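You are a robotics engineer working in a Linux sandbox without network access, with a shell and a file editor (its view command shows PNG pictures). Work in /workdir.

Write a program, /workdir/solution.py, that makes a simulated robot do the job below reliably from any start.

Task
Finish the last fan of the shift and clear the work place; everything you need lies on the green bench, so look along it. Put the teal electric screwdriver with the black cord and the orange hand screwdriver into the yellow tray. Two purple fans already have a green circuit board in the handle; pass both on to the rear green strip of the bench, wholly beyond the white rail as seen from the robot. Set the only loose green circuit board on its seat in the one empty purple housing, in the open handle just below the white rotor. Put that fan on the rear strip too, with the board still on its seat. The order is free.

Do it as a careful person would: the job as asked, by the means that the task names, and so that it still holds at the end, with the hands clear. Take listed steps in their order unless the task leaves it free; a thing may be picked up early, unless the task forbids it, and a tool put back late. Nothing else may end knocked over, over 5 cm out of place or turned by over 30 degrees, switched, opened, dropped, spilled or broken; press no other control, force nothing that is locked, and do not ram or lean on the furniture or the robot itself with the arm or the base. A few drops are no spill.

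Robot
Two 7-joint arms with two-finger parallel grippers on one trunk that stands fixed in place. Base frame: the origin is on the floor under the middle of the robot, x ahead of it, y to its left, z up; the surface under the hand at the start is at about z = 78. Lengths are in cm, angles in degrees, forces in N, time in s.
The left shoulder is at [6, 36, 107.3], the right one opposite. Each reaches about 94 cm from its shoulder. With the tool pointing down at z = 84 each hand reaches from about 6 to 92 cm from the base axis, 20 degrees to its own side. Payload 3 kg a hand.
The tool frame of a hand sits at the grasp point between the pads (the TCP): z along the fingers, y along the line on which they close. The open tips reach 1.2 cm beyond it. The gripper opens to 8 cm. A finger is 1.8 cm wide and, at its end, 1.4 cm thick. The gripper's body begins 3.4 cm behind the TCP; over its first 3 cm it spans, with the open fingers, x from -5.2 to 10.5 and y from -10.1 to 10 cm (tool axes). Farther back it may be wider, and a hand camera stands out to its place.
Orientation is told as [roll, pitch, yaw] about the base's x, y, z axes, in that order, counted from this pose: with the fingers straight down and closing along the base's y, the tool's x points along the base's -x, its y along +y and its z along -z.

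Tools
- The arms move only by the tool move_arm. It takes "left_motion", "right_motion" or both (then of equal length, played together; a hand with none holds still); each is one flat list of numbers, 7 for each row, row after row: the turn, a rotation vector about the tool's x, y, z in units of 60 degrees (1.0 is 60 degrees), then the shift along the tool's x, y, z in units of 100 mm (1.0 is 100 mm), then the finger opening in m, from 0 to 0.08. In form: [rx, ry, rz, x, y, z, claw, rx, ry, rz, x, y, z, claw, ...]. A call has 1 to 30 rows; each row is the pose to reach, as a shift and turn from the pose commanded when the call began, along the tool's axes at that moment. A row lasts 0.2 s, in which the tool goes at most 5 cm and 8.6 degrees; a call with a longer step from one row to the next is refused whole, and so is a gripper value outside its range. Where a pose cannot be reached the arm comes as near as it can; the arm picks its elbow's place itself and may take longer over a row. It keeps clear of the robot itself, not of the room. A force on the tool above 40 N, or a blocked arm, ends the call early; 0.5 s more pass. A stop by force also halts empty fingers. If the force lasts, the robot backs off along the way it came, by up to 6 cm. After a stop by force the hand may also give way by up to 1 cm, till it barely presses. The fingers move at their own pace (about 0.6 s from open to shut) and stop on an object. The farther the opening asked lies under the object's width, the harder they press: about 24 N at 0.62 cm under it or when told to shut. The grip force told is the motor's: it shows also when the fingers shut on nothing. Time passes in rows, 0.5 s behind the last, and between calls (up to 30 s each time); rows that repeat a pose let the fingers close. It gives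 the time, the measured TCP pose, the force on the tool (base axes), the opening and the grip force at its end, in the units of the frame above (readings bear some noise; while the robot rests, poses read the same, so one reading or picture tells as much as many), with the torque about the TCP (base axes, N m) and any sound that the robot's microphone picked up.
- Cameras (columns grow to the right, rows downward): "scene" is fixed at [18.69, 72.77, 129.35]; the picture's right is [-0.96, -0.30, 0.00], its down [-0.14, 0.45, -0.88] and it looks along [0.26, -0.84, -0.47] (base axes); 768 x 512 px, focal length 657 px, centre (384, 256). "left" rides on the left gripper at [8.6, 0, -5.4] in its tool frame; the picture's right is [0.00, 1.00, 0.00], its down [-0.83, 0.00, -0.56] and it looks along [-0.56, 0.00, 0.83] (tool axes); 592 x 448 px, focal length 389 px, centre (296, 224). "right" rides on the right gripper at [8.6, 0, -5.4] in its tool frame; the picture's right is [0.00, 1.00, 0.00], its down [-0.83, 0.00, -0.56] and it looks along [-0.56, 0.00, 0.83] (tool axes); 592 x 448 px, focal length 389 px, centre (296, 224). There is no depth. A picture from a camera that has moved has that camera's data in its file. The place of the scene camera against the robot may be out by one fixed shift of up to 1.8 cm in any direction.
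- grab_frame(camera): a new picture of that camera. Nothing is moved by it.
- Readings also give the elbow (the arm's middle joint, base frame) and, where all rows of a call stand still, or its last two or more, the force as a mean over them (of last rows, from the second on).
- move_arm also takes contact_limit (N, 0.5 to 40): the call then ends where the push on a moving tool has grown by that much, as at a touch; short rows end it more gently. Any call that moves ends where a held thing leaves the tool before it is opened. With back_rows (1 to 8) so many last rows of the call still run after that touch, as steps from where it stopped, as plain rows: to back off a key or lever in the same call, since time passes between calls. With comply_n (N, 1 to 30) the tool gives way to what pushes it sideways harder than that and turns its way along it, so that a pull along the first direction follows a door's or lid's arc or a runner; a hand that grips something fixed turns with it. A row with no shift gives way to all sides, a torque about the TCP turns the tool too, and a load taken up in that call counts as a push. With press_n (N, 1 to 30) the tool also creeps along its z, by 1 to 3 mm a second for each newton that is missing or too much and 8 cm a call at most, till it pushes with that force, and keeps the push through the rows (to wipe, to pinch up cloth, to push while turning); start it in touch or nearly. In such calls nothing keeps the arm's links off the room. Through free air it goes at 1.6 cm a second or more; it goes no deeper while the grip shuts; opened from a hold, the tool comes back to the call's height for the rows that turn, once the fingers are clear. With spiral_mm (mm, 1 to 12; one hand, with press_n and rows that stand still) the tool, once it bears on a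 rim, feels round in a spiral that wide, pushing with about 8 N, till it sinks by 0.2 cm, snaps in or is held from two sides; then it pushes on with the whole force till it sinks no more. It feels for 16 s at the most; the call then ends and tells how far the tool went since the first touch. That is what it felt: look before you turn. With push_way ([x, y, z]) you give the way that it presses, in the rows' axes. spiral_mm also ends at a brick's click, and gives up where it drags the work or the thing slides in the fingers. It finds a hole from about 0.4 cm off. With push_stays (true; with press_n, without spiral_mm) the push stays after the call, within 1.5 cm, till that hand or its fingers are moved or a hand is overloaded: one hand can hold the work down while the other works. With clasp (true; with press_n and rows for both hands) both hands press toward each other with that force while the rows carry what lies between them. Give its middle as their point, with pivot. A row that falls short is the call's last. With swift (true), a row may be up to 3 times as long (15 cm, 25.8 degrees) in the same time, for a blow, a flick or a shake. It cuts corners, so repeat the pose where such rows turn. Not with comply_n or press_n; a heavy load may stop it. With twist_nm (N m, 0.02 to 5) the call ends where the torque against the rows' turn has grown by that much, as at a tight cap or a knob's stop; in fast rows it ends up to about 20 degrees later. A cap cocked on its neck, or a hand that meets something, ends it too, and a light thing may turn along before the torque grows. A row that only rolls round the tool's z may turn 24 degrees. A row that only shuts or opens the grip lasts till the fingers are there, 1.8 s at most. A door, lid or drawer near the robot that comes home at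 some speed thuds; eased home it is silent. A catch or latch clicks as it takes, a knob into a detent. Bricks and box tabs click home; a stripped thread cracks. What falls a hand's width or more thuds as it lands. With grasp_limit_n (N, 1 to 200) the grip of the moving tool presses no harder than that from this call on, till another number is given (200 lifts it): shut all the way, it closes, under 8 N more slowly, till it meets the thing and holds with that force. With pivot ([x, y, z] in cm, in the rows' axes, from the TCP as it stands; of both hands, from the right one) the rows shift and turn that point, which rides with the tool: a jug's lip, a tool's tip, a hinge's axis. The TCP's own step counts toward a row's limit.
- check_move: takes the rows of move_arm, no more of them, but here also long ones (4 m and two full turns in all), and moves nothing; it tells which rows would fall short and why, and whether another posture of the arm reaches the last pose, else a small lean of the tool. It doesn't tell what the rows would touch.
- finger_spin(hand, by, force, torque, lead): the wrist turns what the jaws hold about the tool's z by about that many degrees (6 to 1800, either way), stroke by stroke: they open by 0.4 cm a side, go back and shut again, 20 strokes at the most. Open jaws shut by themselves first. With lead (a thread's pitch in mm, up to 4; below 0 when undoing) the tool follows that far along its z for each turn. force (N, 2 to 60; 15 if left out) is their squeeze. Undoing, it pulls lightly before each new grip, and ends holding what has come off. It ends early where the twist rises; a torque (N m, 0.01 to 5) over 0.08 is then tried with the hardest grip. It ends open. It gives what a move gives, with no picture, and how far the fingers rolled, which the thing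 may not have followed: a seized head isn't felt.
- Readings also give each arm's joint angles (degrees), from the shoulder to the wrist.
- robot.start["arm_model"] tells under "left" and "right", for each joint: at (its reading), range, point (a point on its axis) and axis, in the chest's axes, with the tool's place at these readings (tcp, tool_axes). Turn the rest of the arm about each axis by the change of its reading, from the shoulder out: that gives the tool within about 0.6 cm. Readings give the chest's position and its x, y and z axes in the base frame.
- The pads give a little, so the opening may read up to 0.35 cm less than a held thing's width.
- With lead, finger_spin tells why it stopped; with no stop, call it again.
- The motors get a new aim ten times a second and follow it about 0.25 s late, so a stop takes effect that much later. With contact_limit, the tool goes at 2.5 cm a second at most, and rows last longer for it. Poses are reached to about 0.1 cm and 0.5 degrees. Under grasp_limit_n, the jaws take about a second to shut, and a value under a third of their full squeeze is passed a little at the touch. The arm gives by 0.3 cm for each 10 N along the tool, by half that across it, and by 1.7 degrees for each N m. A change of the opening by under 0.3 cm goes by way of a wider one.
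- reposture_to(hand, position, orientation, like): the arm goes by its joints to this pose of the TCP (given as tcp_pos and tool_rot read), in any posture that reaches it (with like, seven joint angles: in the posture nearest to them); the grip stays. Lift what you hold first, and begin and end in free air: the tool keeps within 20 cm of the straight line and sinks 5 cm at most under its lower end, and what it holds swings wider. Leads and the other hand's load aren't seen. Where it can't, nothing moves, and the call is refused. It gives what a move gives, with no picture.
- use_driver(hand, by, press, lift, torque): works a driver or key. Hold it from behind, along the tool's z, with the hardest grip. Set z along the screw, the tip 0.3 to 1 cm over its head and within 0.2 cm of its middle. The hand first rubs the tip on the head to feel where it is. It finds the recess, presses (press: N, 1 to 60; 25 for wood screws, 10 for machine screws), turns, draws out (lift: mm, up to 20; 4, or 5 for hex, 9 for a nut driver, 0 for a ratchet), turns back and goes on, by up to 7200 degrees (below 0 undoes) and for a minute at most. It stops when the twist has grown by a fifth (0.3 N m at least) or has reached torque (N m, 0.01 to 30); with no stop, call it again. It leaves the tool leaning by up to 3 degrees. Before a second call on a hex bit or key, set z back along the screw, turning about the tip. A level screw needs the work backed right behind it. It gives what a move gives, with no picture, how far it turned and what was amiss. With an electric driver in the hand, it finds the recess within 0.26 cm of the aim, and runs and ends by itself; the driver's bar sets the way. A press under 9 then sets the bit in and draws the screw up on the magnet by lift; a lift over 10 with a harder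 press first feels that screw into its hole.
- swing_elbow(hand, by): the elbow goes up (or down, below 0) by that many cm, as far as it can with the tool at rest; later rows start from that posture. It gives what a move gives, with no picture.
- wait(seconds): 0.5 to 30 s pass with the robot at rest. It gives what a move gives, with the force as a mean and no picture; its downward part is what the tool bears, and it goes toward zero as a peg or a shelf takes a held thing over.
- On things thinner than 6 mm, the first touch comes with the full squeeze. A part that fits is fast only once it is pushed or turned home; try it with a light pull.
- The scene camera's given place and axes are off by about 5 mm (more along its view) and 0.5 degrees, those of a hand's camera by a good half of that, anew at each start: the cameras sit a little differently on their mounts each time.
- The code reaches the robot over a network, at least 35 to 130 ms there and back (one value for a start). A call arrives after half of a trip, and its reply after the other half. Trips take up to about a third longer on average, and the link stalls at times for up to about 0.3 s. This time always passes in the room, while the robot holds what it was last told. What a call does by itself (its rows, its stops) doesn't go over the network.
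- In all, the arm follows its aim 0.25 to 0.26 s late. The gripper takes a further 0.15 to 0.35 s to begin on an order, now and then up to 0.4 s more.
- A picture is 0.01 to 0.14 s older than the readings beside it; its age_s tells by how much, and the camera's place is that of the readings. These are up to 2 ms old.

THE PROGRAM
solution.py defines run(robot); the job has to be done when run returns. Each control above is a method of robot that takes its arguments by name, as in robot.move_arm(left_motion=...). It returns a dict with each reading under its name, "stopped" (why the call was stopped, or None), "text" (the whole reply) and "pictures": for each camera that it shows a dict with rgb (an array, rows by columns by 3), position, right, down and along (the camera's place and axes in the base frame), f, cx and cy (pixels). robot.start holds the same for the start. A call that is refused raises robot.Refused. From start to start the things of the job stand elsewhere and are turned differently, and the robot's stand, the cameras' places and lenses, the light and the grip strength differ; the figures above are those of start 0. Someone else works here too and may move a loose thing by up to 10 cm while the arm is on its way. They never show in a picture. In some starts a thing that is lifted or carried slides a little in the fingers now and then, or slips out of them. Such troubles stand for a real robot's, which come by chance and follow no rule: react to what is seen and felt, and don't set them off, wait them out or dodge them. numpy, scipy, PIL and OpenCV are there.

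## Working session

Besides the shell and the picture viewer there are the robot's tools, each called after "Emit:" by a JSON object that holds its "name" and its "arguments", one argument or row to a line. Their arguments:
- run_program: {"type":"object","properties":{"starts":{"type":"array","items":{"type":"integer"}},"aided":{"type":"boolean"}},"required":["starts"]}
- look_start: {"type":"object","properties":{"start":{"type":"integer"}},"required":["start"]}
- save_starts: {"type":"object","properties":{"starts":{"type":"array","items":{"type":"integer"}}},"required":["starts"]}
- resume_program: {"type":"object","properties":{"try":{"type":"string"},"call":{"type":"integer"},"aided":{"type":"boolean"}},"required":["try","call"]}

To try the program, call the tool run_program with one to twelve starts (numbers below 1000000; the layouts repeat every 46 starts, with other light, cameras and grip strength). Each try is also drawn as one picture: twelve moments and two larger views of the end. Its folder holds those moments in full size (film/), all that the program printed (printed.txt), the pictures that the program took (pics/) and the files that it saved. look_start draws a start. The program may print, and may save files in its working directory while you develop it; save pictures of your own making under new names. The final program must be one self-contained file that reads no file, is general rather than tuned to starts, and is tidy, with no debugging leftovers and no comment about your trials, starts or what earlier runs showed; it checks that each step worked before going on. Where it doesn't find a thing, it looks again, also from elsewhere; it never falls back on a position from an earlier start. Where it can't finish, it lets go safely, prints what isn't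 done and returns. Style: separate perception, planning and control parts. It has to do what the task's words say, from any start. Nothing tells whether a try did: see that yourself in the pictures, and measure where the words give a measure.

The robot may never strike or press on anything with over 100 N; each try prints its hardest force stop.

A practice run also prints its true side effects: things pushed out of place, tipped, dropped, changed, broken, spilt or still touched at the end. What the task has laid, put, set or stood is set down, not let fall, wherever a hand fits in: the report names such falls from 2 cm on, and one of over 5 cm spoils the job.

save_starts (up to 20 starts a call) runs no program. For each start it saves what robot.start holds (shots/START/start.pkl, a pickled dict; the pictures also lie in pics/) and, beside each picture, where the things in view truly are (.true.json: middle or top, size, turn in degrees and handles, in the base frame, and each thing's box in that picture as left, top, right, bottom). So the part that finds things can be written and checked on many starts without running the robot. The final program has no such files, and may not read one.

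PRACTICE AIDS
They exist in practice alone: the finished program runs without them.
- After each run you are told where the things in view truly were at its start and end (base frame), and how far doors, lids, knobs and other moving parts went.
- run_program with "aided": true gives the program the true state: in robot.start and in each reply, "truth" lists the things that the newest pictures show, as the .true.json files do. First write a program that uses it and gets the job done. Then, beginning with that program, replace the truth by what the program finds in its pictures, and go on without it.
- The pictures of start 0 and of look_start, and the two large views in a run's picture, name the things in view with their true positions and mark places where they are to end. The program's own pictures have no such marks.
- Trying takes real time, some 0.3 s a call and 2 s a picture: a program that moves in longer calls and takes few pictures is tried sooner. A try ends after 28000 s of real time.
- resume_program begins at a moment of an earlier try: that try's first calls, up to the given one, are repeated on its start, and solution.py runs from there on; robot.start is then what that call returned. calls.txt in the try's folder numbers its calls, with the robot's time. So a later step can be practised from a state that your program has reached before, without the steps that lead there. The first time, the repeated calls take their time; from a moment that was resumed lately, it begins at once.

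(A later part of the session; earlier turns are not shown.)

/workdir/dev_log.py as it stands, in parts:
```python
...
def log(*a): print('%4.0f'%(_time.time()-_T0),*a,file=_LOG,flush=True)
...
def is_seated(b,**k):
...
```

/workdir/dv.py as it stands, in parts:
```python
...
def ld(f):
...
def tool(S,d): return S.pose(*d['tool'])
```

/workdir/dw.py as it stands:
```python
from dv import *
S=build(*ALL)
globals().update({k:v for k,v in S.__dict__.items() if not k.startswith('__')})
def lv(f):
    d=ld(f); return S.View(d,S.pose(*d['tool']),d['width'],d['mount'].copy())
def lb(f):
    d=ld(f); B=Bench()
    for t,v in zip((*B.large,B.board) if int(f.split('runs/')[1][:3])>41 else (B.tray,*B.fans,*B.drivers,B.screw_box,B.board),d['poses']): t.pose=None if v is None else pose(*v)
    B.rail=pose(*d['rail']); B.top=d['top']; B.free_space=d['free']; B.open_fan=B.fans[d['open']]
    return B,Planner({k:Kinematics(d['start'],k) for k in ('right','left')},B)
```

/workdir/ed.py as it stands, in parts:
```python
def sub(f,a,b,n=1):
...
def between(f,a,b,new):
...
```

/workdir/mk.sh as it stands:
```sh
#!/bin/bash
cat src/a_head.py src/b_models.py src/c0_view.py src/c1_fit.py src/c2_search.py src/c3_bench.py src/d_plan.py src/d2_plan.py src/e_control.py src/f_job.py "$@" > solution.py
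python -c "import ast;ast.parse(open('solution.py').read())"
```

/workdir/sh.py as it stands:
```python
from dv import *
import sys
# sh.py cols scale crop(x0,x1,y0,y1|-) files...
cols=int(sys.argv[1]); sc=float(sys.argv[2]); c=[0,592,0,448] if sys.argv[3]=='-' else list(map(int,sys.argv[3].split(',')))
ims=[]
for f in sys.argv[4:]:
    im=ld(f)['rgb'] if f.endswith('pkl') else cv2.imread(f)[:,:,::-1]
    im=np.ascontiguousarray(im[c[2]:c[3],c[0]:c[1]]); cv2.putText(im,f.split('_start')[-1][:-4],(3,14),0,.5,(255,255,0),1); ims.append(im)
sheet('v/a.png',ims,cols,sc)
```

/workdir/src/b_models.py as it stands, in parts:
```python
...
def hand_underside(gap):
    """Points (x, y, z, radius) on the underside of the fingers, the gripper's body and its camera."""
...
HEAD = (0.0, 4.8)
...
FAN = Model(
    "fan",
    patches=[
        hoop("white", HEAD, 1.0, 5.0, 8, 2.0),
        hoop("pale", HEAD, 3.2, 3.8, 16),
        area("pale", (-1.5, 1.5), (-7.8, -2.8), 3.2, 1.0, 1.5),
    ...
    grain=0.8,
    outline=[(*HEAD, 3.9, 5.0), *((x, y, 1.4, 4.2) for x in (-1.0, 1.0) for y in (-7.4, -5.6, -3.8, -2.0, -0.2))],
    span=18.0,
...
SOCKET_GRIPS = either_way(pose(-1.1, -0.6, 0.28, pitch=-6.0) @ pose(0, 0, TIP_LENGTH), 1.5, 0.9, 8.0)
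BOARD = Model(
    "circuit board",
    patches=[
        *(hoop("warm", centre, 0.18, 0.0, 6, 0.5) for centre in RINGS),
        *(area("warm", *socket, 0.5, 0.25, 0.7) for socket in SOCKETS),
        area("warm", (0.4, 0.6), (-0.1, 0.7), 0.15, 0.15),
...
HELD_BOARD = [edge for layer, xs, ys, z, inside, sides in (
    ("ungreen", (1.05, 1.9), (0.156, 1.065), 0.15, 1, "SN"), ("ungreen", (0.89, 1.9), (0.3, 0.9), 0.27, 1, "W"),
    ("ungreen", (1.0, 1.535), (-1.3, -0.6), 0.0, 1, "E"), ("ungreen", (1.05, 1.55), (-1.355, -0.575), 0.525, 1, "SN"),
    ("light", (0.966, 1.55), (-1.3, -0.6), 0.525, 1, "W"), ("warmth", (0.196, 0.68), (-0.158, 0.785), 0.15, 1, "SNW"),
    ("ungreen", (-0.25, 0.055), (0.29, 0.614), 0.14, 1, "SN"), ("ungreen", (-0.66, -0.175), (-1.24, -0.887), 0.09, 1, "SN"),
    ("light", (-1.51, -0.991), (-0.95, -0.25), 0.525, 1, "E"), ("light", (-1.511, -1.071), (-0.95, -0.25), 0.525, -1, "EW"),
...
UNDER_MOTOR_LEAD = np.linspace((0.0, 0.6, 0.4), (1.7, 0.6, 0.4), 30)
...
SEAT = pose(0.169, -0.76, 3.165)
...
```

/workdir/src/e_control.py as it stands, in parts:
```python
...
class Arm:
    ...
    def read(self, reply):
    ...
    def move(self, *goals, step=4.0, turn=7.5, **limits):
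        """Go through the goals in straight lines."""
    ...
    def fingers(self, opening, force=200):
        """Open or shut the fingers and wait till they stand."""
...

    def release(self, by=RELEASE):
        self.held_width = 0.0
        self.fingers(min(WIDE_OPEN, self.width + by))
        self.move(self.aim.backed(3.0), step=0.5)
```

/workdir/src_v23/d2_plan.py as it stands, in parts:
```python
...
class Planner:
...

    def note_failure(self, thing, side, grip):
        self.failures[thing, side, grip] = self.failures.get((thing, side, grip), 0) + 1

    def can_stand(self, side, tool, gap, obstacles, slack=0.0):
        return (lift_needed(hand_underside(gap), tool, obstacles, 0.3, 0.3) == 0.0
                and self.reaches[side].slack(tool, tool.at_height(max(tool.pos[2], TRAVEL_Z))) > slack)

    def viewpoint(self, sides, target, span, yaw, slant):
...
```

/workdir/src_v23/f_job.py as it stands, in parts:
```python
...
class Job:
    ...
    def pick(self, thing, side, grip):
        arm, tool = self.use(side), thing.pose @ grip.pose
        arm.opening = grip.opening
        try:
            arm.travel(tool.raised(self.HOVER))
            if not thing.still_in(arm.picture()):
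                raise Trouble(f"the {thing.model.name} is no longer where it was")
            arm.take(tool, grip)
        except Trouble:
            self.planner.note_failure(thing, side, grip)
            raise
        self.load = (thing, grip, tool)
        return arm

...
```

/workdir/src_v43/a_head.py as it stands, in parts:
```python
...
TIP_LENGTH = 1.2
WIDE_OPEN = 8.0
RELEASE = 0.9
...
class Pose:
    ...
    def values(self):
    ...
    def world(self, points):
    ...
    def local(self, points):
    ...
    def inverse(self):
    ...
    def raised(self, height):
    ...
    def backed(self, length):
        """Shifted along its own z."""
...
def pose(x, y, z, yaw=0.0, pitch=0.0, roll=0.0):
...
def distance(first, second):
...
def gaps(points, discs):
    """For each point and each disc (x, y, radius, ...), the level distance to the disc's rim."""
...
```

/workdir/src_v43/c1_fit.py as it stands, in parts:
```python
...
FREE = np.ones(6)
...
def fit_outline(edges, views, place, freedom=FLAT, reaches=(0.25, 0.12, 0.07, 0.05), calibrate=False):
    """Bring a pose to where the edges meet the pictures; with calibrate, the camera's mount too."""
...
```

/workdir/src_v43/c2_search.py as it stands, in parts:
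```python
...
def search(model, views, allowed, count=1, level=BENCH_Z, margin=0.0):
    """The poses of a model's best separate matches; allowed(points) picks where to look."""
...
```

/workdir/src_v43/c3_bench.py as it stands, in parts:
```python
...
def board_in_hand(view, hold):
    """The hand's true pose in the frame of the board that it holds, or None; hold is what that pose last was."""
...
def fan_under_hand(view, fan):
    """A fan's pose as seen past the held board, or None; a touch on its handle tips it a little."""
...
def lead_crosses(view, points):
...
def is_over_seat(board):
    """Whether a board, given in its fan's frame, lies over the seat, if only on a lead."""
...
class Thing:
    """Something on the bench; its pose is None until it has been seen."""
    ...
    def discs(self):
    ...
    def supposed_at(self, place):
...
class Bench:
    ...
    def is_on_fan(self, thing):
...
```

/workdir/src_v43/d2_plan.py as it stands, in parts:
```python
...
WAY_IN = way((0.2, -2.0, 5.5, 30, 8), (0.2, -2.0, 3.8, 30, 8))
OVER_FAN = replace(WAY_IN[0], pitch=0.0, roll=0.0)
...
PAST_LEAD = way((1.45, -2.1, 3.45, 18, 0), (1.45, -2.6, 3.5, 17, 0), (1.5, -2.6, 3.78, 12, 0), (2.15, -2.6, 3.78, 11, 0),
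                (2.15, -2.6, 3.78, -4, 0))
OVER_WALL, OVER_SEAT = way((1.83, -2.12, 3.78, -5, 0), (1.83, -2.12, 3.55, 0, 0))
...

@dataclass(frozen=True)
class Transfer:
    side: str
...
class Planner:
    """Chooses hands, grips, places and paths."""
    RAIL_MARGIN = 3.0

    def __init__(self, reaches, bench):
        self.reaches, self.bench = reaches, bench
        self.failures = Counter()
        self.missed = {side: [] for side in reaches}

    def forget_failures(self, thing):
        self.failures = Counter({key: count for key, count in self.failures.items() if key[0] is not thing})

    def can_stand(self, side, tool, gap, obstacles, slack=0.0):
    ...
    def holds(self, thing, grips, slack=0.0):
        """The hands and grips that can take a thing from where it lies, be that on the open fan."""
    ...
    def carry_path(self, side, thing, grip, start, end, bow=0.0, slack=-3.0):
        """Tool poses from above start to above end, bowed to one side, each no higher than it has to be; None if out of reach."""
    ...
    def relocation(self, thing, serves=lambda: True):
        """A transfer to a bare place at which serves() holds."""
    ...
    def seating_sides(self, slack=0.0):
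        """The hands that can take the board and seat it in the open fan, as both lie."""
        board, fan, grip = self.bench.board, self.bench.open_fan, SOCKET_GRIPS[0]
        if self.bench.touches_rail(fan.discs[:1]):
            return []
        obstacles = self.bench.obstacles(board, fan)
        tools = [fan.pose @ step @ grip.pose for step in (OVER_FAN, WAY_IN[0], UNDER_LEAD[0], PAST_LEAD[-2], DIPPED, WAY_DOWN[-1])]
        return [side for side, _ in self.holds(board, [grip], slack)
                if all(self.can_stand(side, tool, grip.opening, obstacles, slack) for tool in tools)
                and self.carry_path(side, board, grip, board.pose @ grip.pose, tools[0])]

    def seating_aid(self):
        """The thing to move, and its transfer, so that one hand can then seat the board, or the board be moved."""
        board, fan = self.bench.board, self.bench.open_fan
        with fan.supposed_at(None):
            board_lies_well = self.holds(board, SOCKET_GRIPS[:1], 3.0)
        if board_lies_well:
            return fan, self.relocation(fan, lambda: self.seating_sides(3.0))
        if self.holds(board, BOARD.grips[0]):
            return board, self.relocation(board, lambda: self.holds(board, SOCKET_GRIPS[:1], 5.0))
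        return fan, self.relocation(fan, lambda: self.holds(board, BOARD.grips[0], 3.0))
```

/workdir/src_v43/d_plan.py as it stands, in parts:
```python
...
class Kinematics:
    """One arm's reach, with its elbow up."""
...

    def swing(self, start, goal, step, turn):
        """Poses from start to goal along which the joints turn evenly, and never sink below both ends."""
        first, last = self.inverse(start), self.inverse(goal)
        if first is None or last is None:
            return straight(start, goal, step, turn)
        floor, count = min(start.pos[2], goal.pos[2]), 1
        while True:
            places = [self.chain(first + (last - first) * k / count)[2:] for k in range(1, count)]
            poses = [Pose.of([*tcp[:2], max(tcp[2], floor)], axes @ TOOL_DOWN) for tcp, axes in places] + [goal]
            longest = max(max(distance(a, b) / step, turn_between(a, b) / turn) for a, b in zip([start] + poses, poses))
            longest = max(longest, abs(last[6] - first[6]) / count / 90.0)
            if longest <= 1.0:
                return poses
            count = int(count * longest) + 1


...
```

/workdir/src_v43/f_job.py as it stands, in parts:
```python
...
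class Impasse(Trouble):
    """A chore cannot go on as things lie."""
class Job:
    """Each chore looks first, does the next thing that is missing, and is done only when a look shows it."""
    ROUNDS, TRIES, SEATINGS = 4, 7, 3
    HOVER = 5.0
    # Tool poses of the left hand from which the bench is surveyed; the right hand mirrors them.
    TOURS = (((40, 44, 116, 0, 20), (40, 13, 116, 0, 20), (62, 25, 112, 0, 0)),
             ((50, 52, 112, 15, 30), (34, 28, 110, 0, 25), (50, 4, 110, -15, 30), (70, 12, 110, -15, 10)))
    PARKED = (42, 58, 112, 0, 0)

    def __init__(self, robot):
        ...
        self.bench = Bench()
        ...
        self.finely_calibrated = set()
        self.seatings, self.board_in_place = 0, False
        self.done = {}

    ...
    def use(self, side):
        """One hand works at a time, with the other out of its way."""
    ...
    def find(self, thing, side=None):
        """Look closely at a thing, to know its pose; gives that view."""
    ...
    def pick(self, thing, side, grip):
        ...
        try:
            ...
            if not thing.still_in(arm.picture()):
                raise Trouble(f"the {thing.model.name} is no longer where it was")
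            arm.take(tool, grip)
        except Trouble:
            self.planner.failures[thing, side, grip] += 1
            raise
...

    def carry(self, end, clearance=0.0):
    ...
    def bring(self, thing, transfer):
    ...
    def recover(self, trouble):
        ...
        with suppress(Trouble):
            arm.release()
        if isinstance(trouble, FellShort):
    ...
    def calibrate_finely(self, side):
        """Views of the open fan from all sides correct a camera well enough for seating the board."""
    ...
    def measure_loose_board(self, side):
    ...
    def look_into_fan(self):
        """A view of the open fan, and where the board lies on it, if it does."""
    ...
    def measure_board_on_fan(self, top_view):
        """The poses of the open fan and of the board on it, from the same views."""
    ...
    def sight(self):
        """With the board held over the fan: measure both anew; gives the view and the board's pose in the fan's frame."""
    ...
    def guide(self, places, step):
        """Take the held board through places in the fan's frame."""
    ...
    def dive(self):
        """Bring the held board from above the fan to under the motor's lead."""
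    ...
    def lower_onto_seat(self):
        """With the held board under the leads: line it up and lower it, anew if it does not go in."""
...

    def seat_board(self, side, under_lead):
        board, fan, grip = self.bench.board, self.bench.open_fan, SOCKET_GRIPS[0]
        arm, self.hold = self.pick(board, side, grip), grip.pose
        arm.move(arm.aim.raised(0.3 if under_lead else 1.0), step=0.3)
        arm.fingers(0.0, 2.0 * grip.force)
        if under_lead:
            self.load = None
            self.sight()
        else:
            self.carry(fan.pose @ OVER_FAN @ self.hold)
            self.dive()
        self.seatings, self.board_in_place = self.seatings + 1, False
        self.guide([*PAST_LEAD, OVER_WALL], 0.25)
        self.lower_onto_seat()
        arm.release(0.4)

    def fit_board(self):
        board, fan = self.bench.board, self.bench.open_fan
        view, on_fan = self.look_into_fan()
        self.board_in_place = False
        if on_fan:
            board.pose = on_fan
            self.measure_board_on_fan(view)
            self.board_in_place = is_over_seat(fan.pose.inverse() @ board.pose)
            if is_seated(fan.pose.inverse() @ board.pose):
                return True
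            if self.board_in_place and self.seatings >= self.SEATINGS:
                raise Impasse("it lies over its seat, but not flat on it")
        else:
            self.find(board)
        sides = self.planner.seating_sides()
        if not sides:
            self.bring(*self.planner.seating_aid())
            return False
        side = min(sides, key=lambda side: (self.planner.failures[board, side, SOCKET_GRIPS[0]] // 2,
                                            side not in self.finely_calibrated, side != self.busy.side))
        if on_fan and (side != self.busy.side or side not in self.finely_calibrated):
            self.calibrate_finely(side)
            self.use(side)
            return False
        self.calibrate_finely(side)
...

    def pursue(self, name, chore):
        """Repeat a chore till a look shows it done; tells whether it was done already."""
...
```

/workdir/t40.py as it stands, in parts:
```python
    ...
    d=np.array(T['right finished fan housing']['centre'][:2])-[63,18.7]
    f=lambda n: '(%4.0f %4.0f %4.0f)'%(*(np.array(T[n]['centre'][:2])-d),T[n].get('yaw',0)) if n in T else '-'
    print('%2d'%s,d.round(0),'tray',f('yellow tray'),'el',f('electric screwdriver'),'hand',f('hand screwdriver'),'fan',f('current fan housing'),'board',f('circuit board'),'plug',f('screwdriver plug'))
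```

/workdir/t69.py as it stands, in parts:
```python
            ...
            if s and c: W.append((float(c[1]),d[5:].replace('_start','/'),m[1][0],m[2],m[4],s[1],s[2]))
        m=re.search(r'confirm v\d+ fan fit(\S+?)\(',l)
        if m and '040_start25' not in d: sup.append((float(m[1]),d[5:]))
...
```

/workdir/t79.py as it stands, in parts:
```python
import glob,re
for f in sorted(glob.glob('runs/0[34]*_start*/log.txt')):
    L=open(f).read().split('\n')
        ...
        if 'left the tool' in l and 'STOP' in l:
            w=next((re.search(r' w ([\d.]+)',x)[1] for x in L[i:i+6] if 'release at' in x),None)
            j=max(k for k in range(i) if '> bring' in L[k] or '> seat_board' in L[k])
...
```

```bash
cd /workdir && python sh.py 3 1.3 110,480,110,448 runs/044_start67/v{34,35,39,40,41,42}.pkl && cat > t80.py <<'E'
from dw import *
f=Thing(FAN,pose(43.74,12.98,78,-91.4))
for t in (pose(57.23,11.90,80.20,93.5,-3.8,-2.6),pose(58.12,11.19,78.39,-88,12.8,-.2)@SOCKET_GRIPS[0].pose):
    u=hand_underside(1.5); P=t.world(u[:,:3]); o=gaps(P,f.discs[:1])[:,0]<0.3
    print(t.values.round(1),P[o].round(2), f.discs[0])
F=pose(39.45,14.98,78,156.7)
for F,t in ((pose(39.45,14.98,78,156.7),pose(41.03,15.60,83.02,-29.9,15.3,1.8)),(pose(39.38,14.82,78,155.5),pose(40.99,15.44,82.94,-31.3,14.3,1.8)),(pose(39.69,15.43,78,157.8),pose(41.18,16.2,83.34,-23.8,14.4,8.6))):
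    u=hand_underside(1.5); P=F.local(t.world(u[:,:3])); print(P[u[:,2]<-1].round(2).tolist())
    o=np.linalg.norm(P[:,:2]-HEAD,axis=1)<4.2; print(P[o].round(1).tolist())
E
python t80.py; grep -h 'bears on' runs/0{3[6-9],4*}_start*/log.txt | grep -c TROUBLE; grep -c 'TROUBLE.*bears on' runs/0{3[6-9],4*}_start*/log.txt | grep -v ':0'
```

```text
[57.2 11.9 80.2 93.5 -3.8 -2.6] [[52.63 12.37 82.55]
 [52.05 11.37 83.36]
 [49.54 11.23 83.25]
 [47.02 11.08 83.13]
 [51.9  13.96 83.53]
 [49.38 13.82 83.42]
 [46.86 13.67 83.3 ]
 [49.22 16.41 83.59]
 [46.7  16.26 83.48]] [48.53856715 12.86272554  3.9        83.        ]
[57.5 12.  80.1 92.  -6.8  0.2] [[52.47 11.45 83.49]
 [49.95 11.36 83.5 ]
 [47.43 11.27 83.51]
 [52.38 14.03 83.8 ]
 [49.86 13.94 83.81]
 [47.34 13.85 83.82]
 [49.77 16.52 84.12]
 [47.25 16.43 84.13]] [48.53856715 12.86272554  3.9        83.        ]
[[0.06, -0.62, 4.08], [0.24, 0.86, 4.03], [-1.67, -0.42, 3.6], [-1.48, 1.06, 3.56], [-0.13, -2.11, 4.12], [-0.31, -3.6, 4.17], [-1.85, -1.91, 3.65], [-2.04, -3.4, 3.69]]
[[0.2, 0.9, 4.0], [-0.2, 1.4, 5.9], [-0.3, 2.3, 6.7], [-0.4, 3.3, 7.5], [-1.5, 1.1, 3.6], [-1.9, 1.6, 5.4], [-2.0, 2.5, 6.2], [-2.2, 3.5, 7.1], [3.8, 6.0, 9.4], [3.5, 3.4, 9.5], [1.3, 6.2, 8.8], [1.0, 3.7, 8.8], [0.7, 1.2, 8.9], [-1.2, 6.5, 8.1], [-1.5, 4.0, 8.1], [-1.8, 1.5, 8.2], [-3.6, 6.8, 7.4], [-4.0, 4.3, 7.5]]
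[[0.04, -0.66, 3.98], [0.23, 0.82, 3.93], [-1.69, -0.46, 3.53], [-1.5, 1.03, 3.49], [-0.15, -2.15, 4.02], [-0.34, -3.64, 4.07], [-1.88, -1.94, 3.58], [-2.07, -3.43, 3.62]]
[[0.2, 0.8, 3.9], [-0.2, 1.3, 5.8], [-0.3, 2.3, 6.6], [-0.4, 3.2, 7.4], [-1.5, 1.0, 3.5], [-1.9, 1.5, 5.3], [-2.0, 2.5, 6.2], [-2.1, 3.4, 7.0], [3.9, 5.9, 9.3], [3.6, 3.4, 9.4], [1.4, 6.2, 8.6], [1.1, 3.7, 8.7], [0.8, 1.2, 8.8], [-1.1, 6.5, 8.0], [-1.4, 4.0, 8.1], [-1.7, 1.5, 8.2], [-3.6, 6.8, 7.4], [-3.9, 4.3, 7.4]]
[[0.12, -0.75, 4.31], [0.22, 0.73, 4.09], [-1.62, -0.7, 3.86], [-1.52, 0.78, 3.64], [0.02, -2.23, 4.52], [-0.07, -3.71, 4.74], [-1.72, -2.18, 4.08], [-1.82, -3.66, 4.29]]
[[0.2, 0.7, 4.1], [-0.2, 1.4, 5.9], [-0.4, 2.5, 6.6], [-0.5, 3.5, 7.3], [-2.0, 1.5, 5.4], [-2.1, 2.5, 6.1], [-2.3, 3.5, 6.9], [3.6, 6.6, 8.8], [3.5, 4.1, 9.2], [1.1, 6.7, 8.1], [0.9, 4.2, 8.5], [0.8, 1.7, 8.9], [-1.4, 6.7, 7.5], [-1.6, 4.2, 7.9], [-1.7, 1.7, 8.2], [-4.1, 4.3, 7.2]]
37
runs/037_start9/log.txt:1
runs/043_start117/log.txt:1
runs/043_start66/log.txt:1
runs/043_start72/log.txt:2
runs/044_start67/log.txt:6
runs/044_start76/log.txt:26
```

View /workdir/v/a.png

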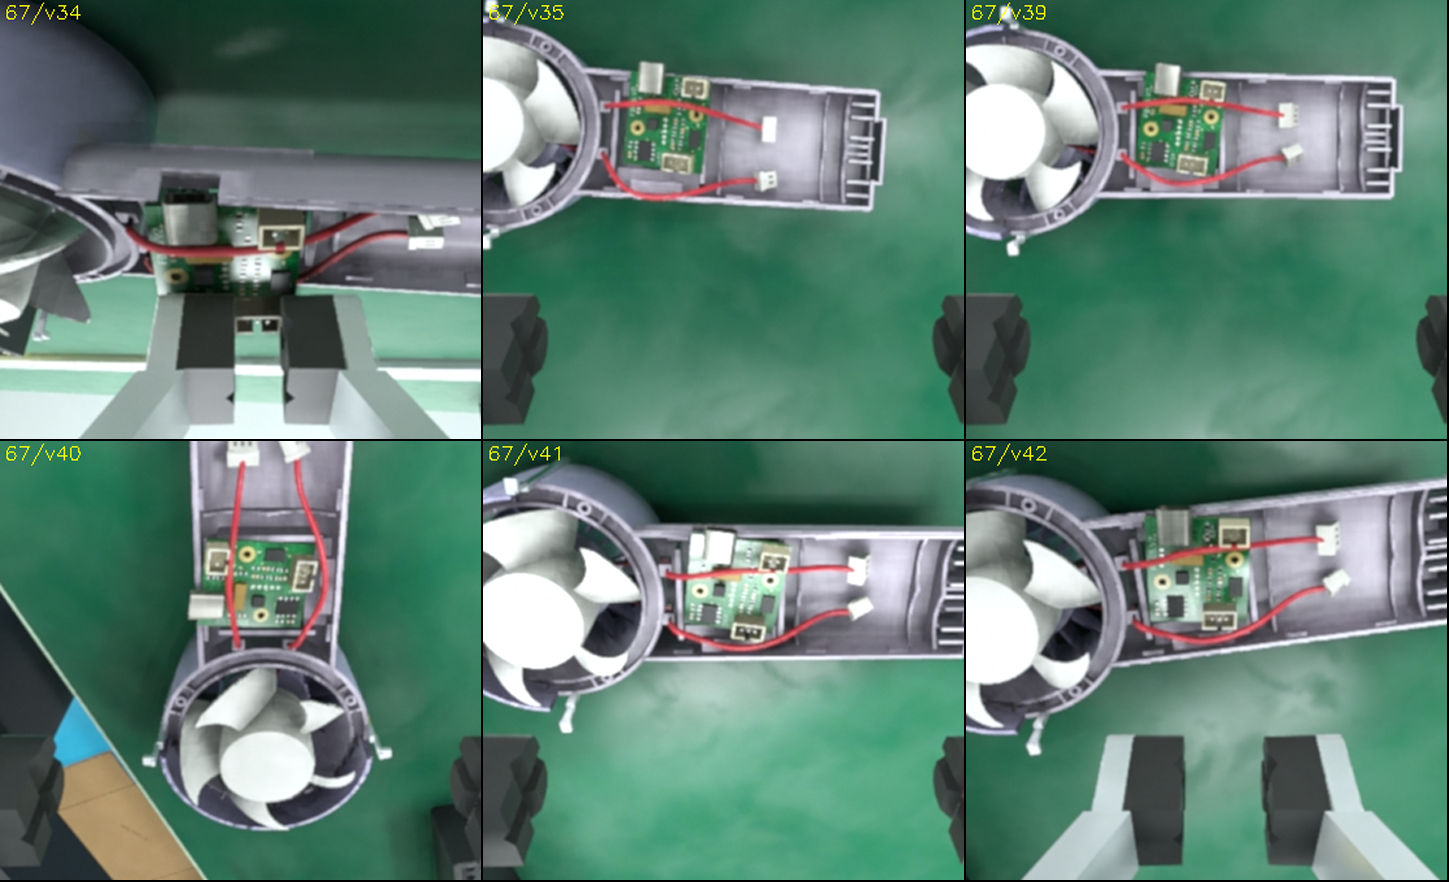

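```bash
cd /workdir && cat > t81.py <<'E'
from dw import *
import glob,re
rows=[]
for f in sorted(glob.glob('runs/0[34]*_start*/log.txt')):
    if int(f[5:8])<36: continue
    d=f[:-8]; bs=glob.glob(d+'/b*.pkl')
    st=ld(bs[0])['start'] if bs else ld('shots/0/start.pkl')
    L=open(f).read().split('\n')
    for i,l in enumerate(L):
        m=re.search(r'> seat_board  (\w+) (\w+)',l)
        if not m: continue
        K=Kinematics(st,m[1])
        j=max(k for k in range(i) if re.search(r'confirm v\d+ fan fit',L[k]))
        q=re.search(r'fit[\d.]+\((.*?)\|(.*?)\)',L[j]); F=pose(*map(float,(q[1]+' '+q[2]).split()))
        e=next((k for k in range(i+1,len(L)) if L[k][5:6]=='>'),len(L))
        seg='\n'.join(L[i:e])
        if 'Slipped' in seg or 'no longer' in seg: continue
        J=[K.inverse(F@s@SOCKET_GRIPS[0].pose) for s in (WAY_IN[1],OVER_WALL)]
        ok=re.findall(r'seated (\w+)',seg.split('release at')[-1])
        tr=re.findall(r'TROUBLE (\w+)',seg)
        ns=seg.count('sight v')
        rows.append((J[0][5] if J[0] is not None else 999,J[1][5] if J[1] is not None else 999,d[5:].replace('_start','/'),m[2][0],ok[:1],tr[:1],ns))
for r in sorted(rows):
    if r[4]!=['True'] or r[0]<25 or r[3]=='T': print('%4.0f %4.0f'%r[:2],*r[2:])
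print(len(rows),sum(r[3]=='F' for r in rows),sum(r[3]=='F' and r[4]==['True'] for r in rows))
E
python t81.py; cat dev_seat.py
```

```text
 -21   34 044/67 T [] ['Touched'] 0
 -20   34 044/67 F ['False'] ['Touched'] 5
 -19   35 037/18 T ['True'] [] 5
 -18   35 040/22 F ['True'] [] 10
 -16   36 043/68 F ['False'] [] 25
 -16   37 040/22 F [] ['Trouble'] 0
  -3   50 037/9 T ['False'] ['Trouble'] 0
  -3   50 037/9 T ['True'] ['Touched'] 0
  -0   40 038/104 F ['True'] [] 14
  -0   51 038/55 F ['True'] [] 15
   0   42 037/15 F ['True'] [] 8
   0   42 038/15 F ['True'] [] 7
   0   42 036/61 F ['True'] [] 19
   1   34 044/67 T ['False'] ['Touched'] 0
   1   41 036/58 F ['True'] [] 15
   2   34 044/67 T ['False'] ['Touched'] 0
   2   34 044/67 T ['False'] ['Touched'] 0
   2   34 044/67 T ['False'] ['Touched'] 0
   3   36 037/18 F ['False'] ['FellShort'] 7
   4   36 036/64 F ['True'] [] 23
   5   49 040/30 F ['True'] [] 9
   6   37 040/24 F ['True'] [] 7
   6   37 043/70 F ['True'] [] 8
   6   51 044/76 F [] ['Touched'] 0
   6   51 044/76 F [] ['Touched'] 0
   6   51 044/76 F [] ['Touched'] 0
   6   51 044/76 F [] ['Touched'] 0
   6   51 044/76 F [] ['Touched'] 0
   6   51 044/76 F [] ['Touched'] 0
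   6   51 044/76 F [] ['Touched'] 0
   6   51 044/76 F [] ['Touched'] 0
   6   51 044/76 F [] ['Touched'] 0
   6   51 044/76 F [] ['Touched'] 0
   6   51 044/76 F [] ['Touched'] 0
   6   51 044/76 F [] ['Touched'] 0
   6   51 044/76 F [] ['Touched'] 0
   6   51 044/76 F [] ['Touched'] 0
   6   51 044/76 F [] ['Touched'] 0
   6   51 044/76 F [] ['Touched'] 0
   6   51 044/76 F [] ['Touched'] 0
   6   51 044/76 F [] ['Touched'] 0
   6   51 044/76 F [] ['Touched'] 0
   6   51 044/76 F [] ['Touched'] 0
   6   51 044/76 F [] ['Touched'] 0
   6   51 044/76 F [] ['Touched'] 0
   6   51 044/76 F [] ['Touched'] 0
   6   51 044/76 F [] ['Touched'] 0
   6   51 044/76 F [] ['Touched'] 0
   6   51 044/76 F [] ['Touched'] 0
   7   40 043/66 F ['False'] [] 20
   7   38 043/66 T ['True'] [] 7
   7   40 042/20 F ['True'] [] 12
   7   40 040/20 F ['True'] [] 19
   8   39 038/17 F ['True'] [] 11
   8   39 037/17 F ['True'] [] 13
   9   52 036/51 F ['True'] [] 25
  10   52 039/143 F ['True'] [] 23
  10   45 039/140 F ['True'] [] 26
  11   23 043/66 T ['False'] [] 25
  13   45 044/191 F ['True'] [] 22
  13   45 039/145 F ['True'] [] 11
  14   37 043/66 T ['False'] ['Touched'] 0
  17   32 044/187 F ['True'] [] 11
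  18   47 039/142 F ['True'] [] 17
  19   47 036/50 F ['True'] [] 13
  19  999 039/149 F ['True'] [] 14
  21   38 044/75 T ['True'] [] 31
  22   37 044/75 F ['False'] ['Unseen'] 2
  22   36 037/16 F ['True'] [] 23
  22   36 038/16 F ['True'] [] 17
  23   36 036/62 F ['True'] [] 19
  25   53 043/68 T ['True'] [] 5
  34   26 044/77 T ['True'] [] 6
  45   27 043/72 T ['False'] ['Touched'] 0
  45   26 043/72 T ['True'] ['Touched'] 0
  61   50 040/21 F [] ['Trouble'] 0
  61   50 040/21 F [] ['Trouble'] 0
  61   50 040/21 F [] ['Trouble'] 0
  61   50 040/21 F [] ['Trouble'] 0
  61   50 040/21 F [] ['Trouble'] 0
  61   50 040/21 F [] ['Trouble'] 0
  61   50 040/21 F [] ['Trouble'] 0
  61   50 040/21 F [] ['Trouble'] 0
  61   50 040/21 F [] ['Trouble'] 0
  61   50 040/21 F [] ['Trouble'] 0
  61   50 040/21 F [] ['Trouble'] 0
  61   50 040/21 F [] ['Trouble'] 0
  61   50 040/21 F [] ['Trouble'] 0
  61   50 040/21 F [] ['Trouble'] 0
  61   50 040/21 F [] ['Trouble'] 0
  61   50 040/21 F [] ['Trouble'] 0
  61   50 040/21 F [] ['Trouble'] 0
  61   50 040/21 F [] ['Trouble'] 0
  61   50 040/21 F [] ['Trouble'] 0
  61   50 040/21 F [] ['Trouble'] 0
  61   50 040/21 F [] ['Trouble'] 0
  61   50 040/21 F [] ['Trouble'] 0
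  61   50 040/21 F [] ['Trouble'] 0
  67   34 043/117 T [] ['Touched'] 0
  67   14 043/72 F ['False'] [] 14
  80   29 043/117 F ['False'] [] 29
128 111 54
_ch=Job.chores
Job.chores=lambda job:{k:v for k,v in _ch(job).items() if k.startswith('board')}
Job.ROUNDS=1; Job.TRIES=6
```

```bash
cd /workdir && grep -A14 'seat_board  .* False' runs/044_start75/log.txt | cut -c1-180; grep -h -B2 'seat_board  .* True' runs/0{3[6-9],4*}_start*/log.txt | grep seated | cut -c1-80
```

```text
 319 > seat_board  left False
 323    still v29 0.95 (0.02 -0.00 0.00|-0.0 -0.0 0.0)
 346    carry n 26 z 81.1..85.5 mid [38.0, 17.0, 81.0] w 0.93
 382    sight v30 corner (0.18 -2.02 5.60|-1.2 30.0 9.1) hold (-1.23 -0.58 1.41|-178.9 5.7 1.4) fan (0.06 -0.02 0.01|0.2 -0.0 0.0) F 0.6
 388    sight v31 corner (0.28 -1.99 3.79|0.4 30.0 7.6) hold (-1.23 -0.58 1.41|-179.3 5.8 0.4) fan (-0.06 0.01 -0.01|0.4 -0.0 0.0) F 0.6
 406  ! seat_board Unseen the held board or the fan under it is not where it should be
 406    TROUBLE Unseen the held board or the fan under it is not where it should be (40.49 3.32 83.52|-79.5 -14.2 -7.4) [-29, 33, 60, 144, -39, 20, -17]
 406    release at (40.49 3.32 83.52|-79.5 -14.2 -7.4) w 0.93 F 1.8
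 414    confirm v33 fan fit0.91(39.12 3.86 78.00|102.8 0.0 0.0) moved 0.3
 414    board_on_fan v33 fan(39.12 3.86 78.00|102.8 0.0 0.0) => (39.62 3.88 81.75|101.0 15.2 10.4)
 417    unwind left (38.37 3.59 102.00|192.8 9.2 0.0) [-39, 31, 82, 143, -62, 45, -76]
 426    fit_tilted_board [v33 v34 v35] (39.62 3.88 81.75|101.0 15.2 10.4) => fit0.86(39.64 3.86 81.74|101.1 16.4 10.4)
 426    seated False (-0.26 0.27 0.59|-1.7 16.4 10.4)
 426    lead_crosses v33  => True
 426 > seat_board  left True
 675    seated False (0.04 -0.33 0.67|-5.8 6.4 8.8)
 503    seated False (-0.01 -0.38 0.36|-4.1 -5.2 -6.1)
 559    seated False (-0.08 -0.05 0.23|-0.9 -6.3 0.1)
1193    seated False (-0.06 0.05 0.24|1.1 -6.4 0.4)
 854    seated False (0.00 -0.07 0.22|0.2 5.7 1.2)
 911    seated False (0.01 -0.07 0.21|0.2 6.6 0.3)
1398    seated False (0.02 0.05 0.27|0.3 7.2 -0.8)
 943    seated False (-0.05 -0.07 0.22|1.0 0.7 8.5)
 751    seated False (-0.00 0.13 0.19|-2.3 0.9 6.2)
 791    seated False (-0.01 0.16 0.19|-2.9 0.9 6.2)
 456    seated False (0.33 -0.21 0.42|-2.4 -8.5 -8.4)
 485    seated False (0.20 -0.11 0.32|-6.8 -9.2 -1.6)
 514    seated False (0.18 -0.11 0.33|-6.8 -8.6 -1.7)
 540    seated False (0.09 -0.10 0.30|-6.6 -5.9 -2.4)
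 573    seated False (0.11 -0.11 0.32|-6.6 -6.9 -1.8)
 426    seated False (-0.26 0.27 0.59|-1.7 16.4 10.4)
 612    seated False (-0.06 0.29 0.31|0.1 -1.4 9.1)
```

```bash
cd /workdir && cat > t82.py <<'E'
from dw import *
v=lv('runs/044_start75/v32.pkl')
h=pose(-1.23,-.58,1.41,-179.3,5.8,.4)
print(board_in_hand(v,h)); print(fit_outline(HELD_BOARD,[v],v.tool@h.inverse(),FREE,(0.15, 0.1, 0.07, 0.05)).support)
F=pose(39.12,3.6,78,99.5); print(fan_under_hand(v,F))
E
python t82.py; grep -B3 'seat_board  .* True' runs/043_start{66,68,72,117}/log.txt runs/044_start77/log.txt| grep fit_tilted | cut -c1-75; sed -n '/seat_board  left True/,/release at/p' runs/044_start75/log.txt | cut -c1-150 | head -20
```

```text
Pose(pos=array([-1.25919185, -0.57039345,  1.36449147]), yaw=np.float64(-178.81377012840838), pitch=np.float64(4.025892324878186), roll=np.float64(1.6873169302200095))
0.6785714285714286
Pose(pos=array([39.11567746,  3.8357665 , 78.04470136]), yaw=np.float64(102.11753103401499), pitch=np.float64(0.0), roll=np.float64(0.0))
runs/043_start66/log.txt- 854    fit_tilted_board [v50 v51 v52] (41.02 1.16
runs/043_start66/log.txt- 911    fit_tilted_board [v54 v55 v56] (40.12 -2.4
runs/043_start66/log.txt-1398    fit_tilted_board [v86 v87 v88] (39.26 0.82
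runs/043_start68/log.txt- 943    fit_tilted_board [v66 v67 v68] (43.40 12.9
runs/043_start72/log.txt- 751    fit_tilted_board [v56 v57 v58] (43.38 9.35
runs/043_start72/log.txt- 791    fit_tilted_board [v60 v61 v62] (43.20 9.49
runs/043_start117/log.txt-1193    fit_tilted_board [v88 v89 v90] (65.91 -0.
runs/044_start77/log.txt- 612    fit_tilted_board [v48 v49 v50] (36.13 13.1
 426 > seat_board  left True
 429    still v36 0.83 (0.01 -0.00 0.00|0.2 0.0 -0.1)
 443    sight v37 corner (1.27 -1.96 3.25|-1.1 16.9 10.5) hold (-1.31 -0.62 1.40|179.3 6.7 -0.2) fan (0.08 0.03 0.07|0.4 -0.0 0.0) F 1.1
 480    sight v38 corner (2.16 -2.01 3.89|2.2 -5.2 -0.8) hold (-1.33 -0.62 1.37|178.9 6.6 -0.9) fan (-0.20 0.02 0.00|-1.9 -0.0 0.0) F 1.1
 487    sight v39 corner (2.07 -1.95 3.74|2.1 -4.7 1.1) hold (-1.31 -0.61 1.39|179.0 7.1 -0.0) fan (-0.25 -0.05 -0.01|-2.1 -0.0 0.0) F 0.9
 490    sight v40 corner (1.94 -2.09 3.79|1.3 -5.0 0.3) hold (-1.33 -0.59 1.39|179.1 6.8 0.1) fan (-0.07 -0.04 0.00|-1.0 -0.0 0.0) F 0.2
 498    sight v41 corner (1.92 -2.20 3.54|1.1 -0.1 -0.6) hold (-1.32 -0.62 1.39|178.8 6.9 -0.7) fan (-0.09 0.13 0.01|-0.6 -0.0 0.0) F 0.5
 506    sight v42 corner (1.91 -2.00 3.54|0.4 -0.8 -0.0) hold (-1.33 -0.60 1.37|179.1 6.6 -0.1) fan (-0.03 -0.02 0.06|-0.7 -0.0 0.0) F 0.6
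 514    sight v43 corner (1.96 -2.03 3.64|0.8 0.1 0.0) hold (-1.34 -0.60 1.37|179.1 6.6 0.0) fan (-0.10 -0.02 -0.07|-0.8 -0.0 0.0) F 0.5
 518    sight v44 corner (1.92 -2.04 3.54|0.8 -0.3 0.5) hold (-1.33 -0.59 1.38|179.4 6.2 0.5) fan (-0.04 -0.03 0.01|-0.8 -0.0 0.0) F 0.6
 528    sight v45 corner (1.87 -2.17 3.39|-1.9 1.4 8.4) hold (-1.22 -0.60 1.43|-179.8 4.6 0.8) fan (-0.09 -0.00 -0.11|0.8 -0.0 0.0) F 1.8
 538    sight v46 corner (1.82 -2.05 3.32|0.2 1.6 6.5) hold (-1.15 -0.62 1.47|179.9 3.0 0.3) fan (-0.03 0.03 0.00|-0.2 -0.0 0.0) F 3.7
 560    sight v47 corner (1.85 -2.19 3.32|-0.0 2.8 -0.9) hold (-1.23 -0.59 1.40|179.8 2.8 0.8) fan (0.14 0.03 0.00|0.1 -0.0 0.0) F 2.9
 560    seated False (0.08 -0.01 0.31|-0.0 2.8 -0.9)
 570    sight v48 corner (1.83 -2.20 3.30|-0.1 2.9 -1.7) hold (-1.24 -0.58 1.40|179.9 2.7 0.8) fan (0.05 0.10 0.00|-0.0 -0.0 0.0) F 4.2
 570    seated False (0.06 -0.01 0.28|-0.1 2.9 -1.7)
 581    sight v49 corner (1.83 -2.20 3.29|-0.3 3.0 -1.5) hold (-1.24 -0.59 1.38|179.9 2.7 0.9) fan (0.07 0.18 0.00|0.0 -0.0 0.0) F 5.3
 581    seated False (0.06 -0.01 0.27|-0.3 3.0 -1.5)
 590    sight v50 corner (1.85 -2.21 3.41|1.7 0.6 -0.3) hold (-1.20 -0.61 1.43|179.7 3.1 0.5) fan (0.02 0.08 0.10|-1.5 -0.0 0.0) F 0.6
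 594    sight v51 corner (1.87 -2.16 3.58|-0.2 0.3 0.0) hold (-1.26 -0.58 1.37|179.7 3.2 0.8) fan (0.02 -0.01 0.01|0.4 -0.0 0.0) F 1.2
```

```bash
cd /workdir && cp -r src src_v44 && cat > e4.py <<'E'
from ed import *
sub('b_models','outline=[(*HEAD, 3.9, 5.0), *((x, y, 1.4, 4.2)','outline=[(*HEAD, 3.9, 5.4), *((x, y, 1.4, 4.2)')
sub('d_plan','''    def swing(self, start''','''    def wrist_bend(self, tool):
        """Near 0 the wrist is straight, and its joints whirl round for a small turn of the tool."""
        return self.inverse(tool)[5]

    def swing(self, start''')
sub('d2_plan','''@dataclass(frozen=True)
class Transfer:''','''def grip_in_housing(board):
    """The socket grip for a board given in its fan's frame, squared up so that the fingers clear the wall and the ribs."""
    skew = np.clip([-board.yaw, -board.pitch - 2.0, -board.roll / 2.0], [-8.0, -6.0, -4.0], [8.0, 0.0, 4.0])
    return replace(SOCKET_GRIPS[0], pose=pose(-0.92, -0.6, 0.28, *skew) @ pose(0, 0, TIP_LENGTH, 180.0))


@dataclass(frozen=True)
class Transfer:''')
sub('d2_plan','''    RAIL_MARGIN = 3.0
''','''    RAIL_MARGIN = 3.0
    LEAST_WRIST_BEND = 6.0
''')
sub('d2_plan','''    def forget_failures''','''    def note_failure(self, thing, side, grip):
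        """Count a grip that failed; a pose at which it keeps failing is not tried again."""
        self.failures[thing, side, grip] += 1
        if self.failures[thing, side, grip] % 3 == 0:
            self.missed[side].append(thing.pose @ grip.pose)

    def forget_failures''')
sub('d2_plan','''                and self.carry_path(side, board, grip''','''                and self.reaches[side].wrist_bend(tools[1]) > self.LEAST_WRIST_BEND + 3.0 * slack
                and self.carry_path(side, board, grip''')
s=open('src/d2_plan.py').read()
i=s.index('        with fan.supposed_at(None):')
s=s[:i]+'''        on_fan = self.bench.is_on_fan(board) and fan.pose.inverse() @ board.pose

        def move_fan_till(condition):
            def serves():
                with board.supposed_at(fan.pose @ on_fan if on_fan else board.pose):
                    return condition()

            return fan, self.relocation(fan, serves)

        with fan.supposed_at(None):
            board_lies_well = on_fan or self.holds(board, SOCKET_GRIPS[:1], 3.0)
        if board_lies_well:
            return move_fan_till(lambda: self.seating_sides(3.0))
        if self.holds(board, BOARD.grips[0]):
            return board, self.relocation(board, lambda: self.holds(board, SOCKET_GRIPS[:1], 5.0))
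        return move_fan_till(lambda: self.holds(board, BOARD.grips[0], 3.0))
'''
open('src/d2_plan.py','w').write(s)
sub('f_job','self.planner.failures[thing, side, grip] += 1','self.planner.note_failure(thing, side, grip)')
between('f_job','    def seat_board(','    def pursue(','''    def seat_board(self, side, under_lead):
        board, fan = self.bench.board, self.bench.open_fan
        grip = grip_in_housing(fan.pose.inverse() @ board.pose) if under_lead else SOCKET_GRIPS[0]
        arm, self.hold = self.pick(board, side, grip), replace(grip.pose, yaw=180.0, roll=0.0)
        arm.move(arm.aim.raised(0.3 if under_lead else 1.0), step=0.3)
        arm.fingers(0.0, 2.0 * grip.force)
        if under_lead:
            self.load = None
            self.sight()
        else:
            self.carry(fan.pose @ OVER_FAN @ self.hold)
            self.dive()
        with suppress(Touched):
            self.guide([*PAST_LEAD, OVER_WALL], 0.25)
        self.lower_onto_seat()
        arm.release(0.4)

    def seating_side(self):
        """The hand that can best seat the board as it and the fan lie, or None."""
        def drawbacks(side):
            return (self.planner.failures[self.bench.board, side, SOCKET_GRIPS[0]] // 2,
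                    side not in self.finely_calibrated, side != self.busy.side)

        return min(self.planner.seating_sides(), key=drawbacks, default=None)

    def fit_board(self):
        board, fan = self.bench.board, self.bench.open_fan
        self.board_in_place = False
        view, on_fan = self.look_into_fan()
        if on_fan:
            board.pose = on_fan
            self.measure_board_on_fan(view)
            place = fan.pose.inverse() @ board.pose
            self.board_in_place = is_seated(place) or (is_over_seat(place) and self.reseatings >= self.RESEATINGS)
            if is_seated(place):
                return True
            if self.board_in_place:
                raise Impasse("it lies over its seat, but not flat on it")
        else:
            self.find(board)
        side = self.seating_side()
        if side and not on_fan:
            self.calibrate_finely(side)
            self.measure_loose_board(side)
        elif side and (side != self.busy.side or side not in self.finely_calibrated):
            self.calibrate_finely(side)
            self.use(side)
            return False
        if side in self.planner.seating_sides():
            self.reseatings += bool(on_fan)
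            near_seat = distance(board.pose, fan.pose @ SEAT) < 1.0
            self.seat_board(side, near_seat and lead_crosses(view, board.pose.world(UNDER_MOTOR_LEAD)))
        else:
            self.bring(*self.planner.seating_aid())
        return False

''')
sub('f_job','ROUNDS, TRIES, SEATINGS = 4, 7, 3','ROUNDS, TRIES, RESEATINGS = 4, 7, 8')
sub('f_job','self.seatings, self.board_in_place = 0, False','self.reseatings, self.board_in_place = 0, False')
E
cat ed.py; python e4.py; grep -n 'def pursue' src/f_job.py; ./mk.sh dev_log.py dev_seat.py; python -c "import solution"
for x in 044_start67:35 044_start67:39 043_start66:50 043_start72:56 043_start117:88 043_start68:66 044_start77:48; do echo $x $(grep grab_frame runs/${x%:*}/calls.txt | sed -n "${x#*:}p"); done; grep -A5 -m1 'seat_board  .* True' runs/043_start66/log.txt | cut -c1-170
```

```text
def sub(f,a,b,n=1):
    f='/workdir/src/'+f+'.py'
    s=open(f).read(); assert s.count(a)>=1,(f,a); open(f,'w').write(s.replace(a,b) if n==0 else s.replace(a,b,n))
def between(f,a,b,new):
    f='/workdir/src/'+f+'.py'
    s=open(f).read(); i=s.index(a); j=s.index(b,i) if b else len(s); open(f,'w').write(s[:i]+new+s[j:])
374:    def pursue(self, name, chore):
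044_start67:35 156 294.6 s grab_frame
044_start67:39 169 317.1 s grab_frame
043_start66:50 228 369.7 s grab_frame
043_start72:56 223 391.8 s grab_frame
043_start117:88 376 621.0 s grab_frame
043_start68:66 298 470.1 s grab_frame
044_start77:48 204 425.2 s grab_frame
 855 > seat_board  right True
 858    still v53 0.86 (0.01 -0.00 0.00|0.0 0.0 -0.0)
 865  ! seat_board Touched the hand bears on something
 865    TROUBLE Touched the hand bears on something (40.20 2.10 83.02|104.1 0.1 -1.3) [38, 19, 10, 135, -9, 25, -49]
 865    release at (40.20 2.10 83.02|104.1 0.1 -1.3) w 1.51 F 5.0
 894    fit_leaning_fan [v54] (41.13 -1.79 78.00|-70.8 0.0 0.0) => fit0.89(41.40 -1.73 77.78|-69.6 0.4 10.8)
```

```bash
cd /workdir && cat > e4.py <<'E'
from ed import *
between('e_control','    def release(',None,'''    def release(self):
        """Let go, opening only a little from a small thing, and rise clear."""
        self.held_width = 0.0
        if self.opening == 0.0:
            self.fingers(min(WIDE_OPEN, self.width + (RELEASE if self.width > 2.0 else 0.4)))
        self.move(self.aim.backed(3.0), step=0.5)
''')
sub('f_job','arm.release(0.4)','arm.release()')
E
python e4.py; ./mk.sh dev_log.py dev_seat.py; python -c "import solution"
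```

```text
(no output)
```

Emit:
{"name": "resume_program", "arguments": {
  "try": "044_start67",
  "call": 169
}}

```text
start 67: the program ran to its end; ended at 448 s after 70 calls; force stops 0; side effects: none; picture: runs/045_start67/film.png
truly, at the start (base frame, cm): electric screwdriver middle [34.7, -16.0, 79.9], turned 7.0 degrees; yellow tray middle [56.2, -33.4, 80.0], turned -161.0 degrees; hand screwdriver middle [47.4, 33.0, 79.5], turned -32.0 degrees; right finished fan housing middle [68.0, 28.7, 81.3], turned -93.0 degrees; rear bench strip top [89.0, 11.0, 78.0], turned -90.0 degrees; left finished fan housing middle [68.0, 38.0, 81.3], turned -96.0 degrees; circuit board middle [57.1, 19.0, 78.4], turned 159.0 degrees; current fan board seat top [43.4, 14.2, 80.8], turned 161.0 degrees; current fan housing middle [43.5, 13.5, 80.5], turned 161.0 degrees; wide display plug middle [44.3, 18.1, 80.8], turned -114.0 degrees; narrow motor plug middle [46.0, 17.5, 80.8], turned -85.0 degrees; screw tray middle [48.2, -4.9, 79.5], turned -100.0 degrees; narrow motor plug middle [63.4, 38.6, 81.6], turned 4.0 degrees; wide display plug middle [63.3, 28.7, 81.6], turned 57.0 degrees; display lead middle [43.1, 15.3, 81.6]; motor lead middle [45.3, 14.4, 81.6]
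truly, at the end (base frame, cm): electric screwdriver middle [34.7, -16.0, 79.9], turned 7.0 degrees; yellow tray middle [56.2, -33.4, 80.0], turned -161.0 degrees; hand screwdriver middle [47.4, 33.0, 79.5], turned -32.0 degrees; right finished fan housing middle [86.3, 25.9, 80.5], turned -90.0 degrees; rear bench strip top [89.0, 11.0, 78.0], turned -90.0 degrees; left finished fan housing middle [86.1, 37.8, 80.5], turned -91.0 degrees; circuit board middle [39.3, 16.0, 81.6], turned 150.0 degrees; current fan board seat top [39.4, 15.8, 80.8], turned 157.0 degrees; current fan housing middle [39.4, 15.1, 80.5], turned 157.0 degrees; screwdriver plug middle [62.6, -61.0, 86.5], turned -90.0 degrees; screwdriver cord middle [43.7, -53.8, 78.6]; motor tester middle [45.5, 80.5, 81.0], turned -90.0 degrees
truly, parts that move: current fan rotor turns from 0 (shut) to 360 (open) degrees: 0 at the start, -6.3 to 1.1 on the way, -3.3 at the end; screwdriver bit turns from 0 (shut) to 360 (open) degrees: -0 at the start, -0 to -0 on the way, -0 at the end; right finished fan rotor turns from 0 (shut) to 360 (open) degrees: -0 at the start, -0 to 0.3 on the way, 0.3 at the end; torque ring turns from 0 (shut) to 180 (open) degrees: 45 at the start, 45 to 45 on the way, 45 at the end; left finished fan rotor turns from 0 (shut) to 360 (open) degrees: -0 at the start, -0 to 0.3 on the way, 0.3 at the end; voltage knob turns from 0 (shut) to 240 (open) degrees: 0 at the start, 0 to 0 on the way, 0 at the end; tester switch turns from 0 (shut) to 24 (open) degrees: -0 at the start, -0 to -0 on the way, -0 at the end; direction switch slides from 0 (shut) to 14 (open) mm: 0 at the start, 0 to 0 on the way, 0 at the end
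All done.
```

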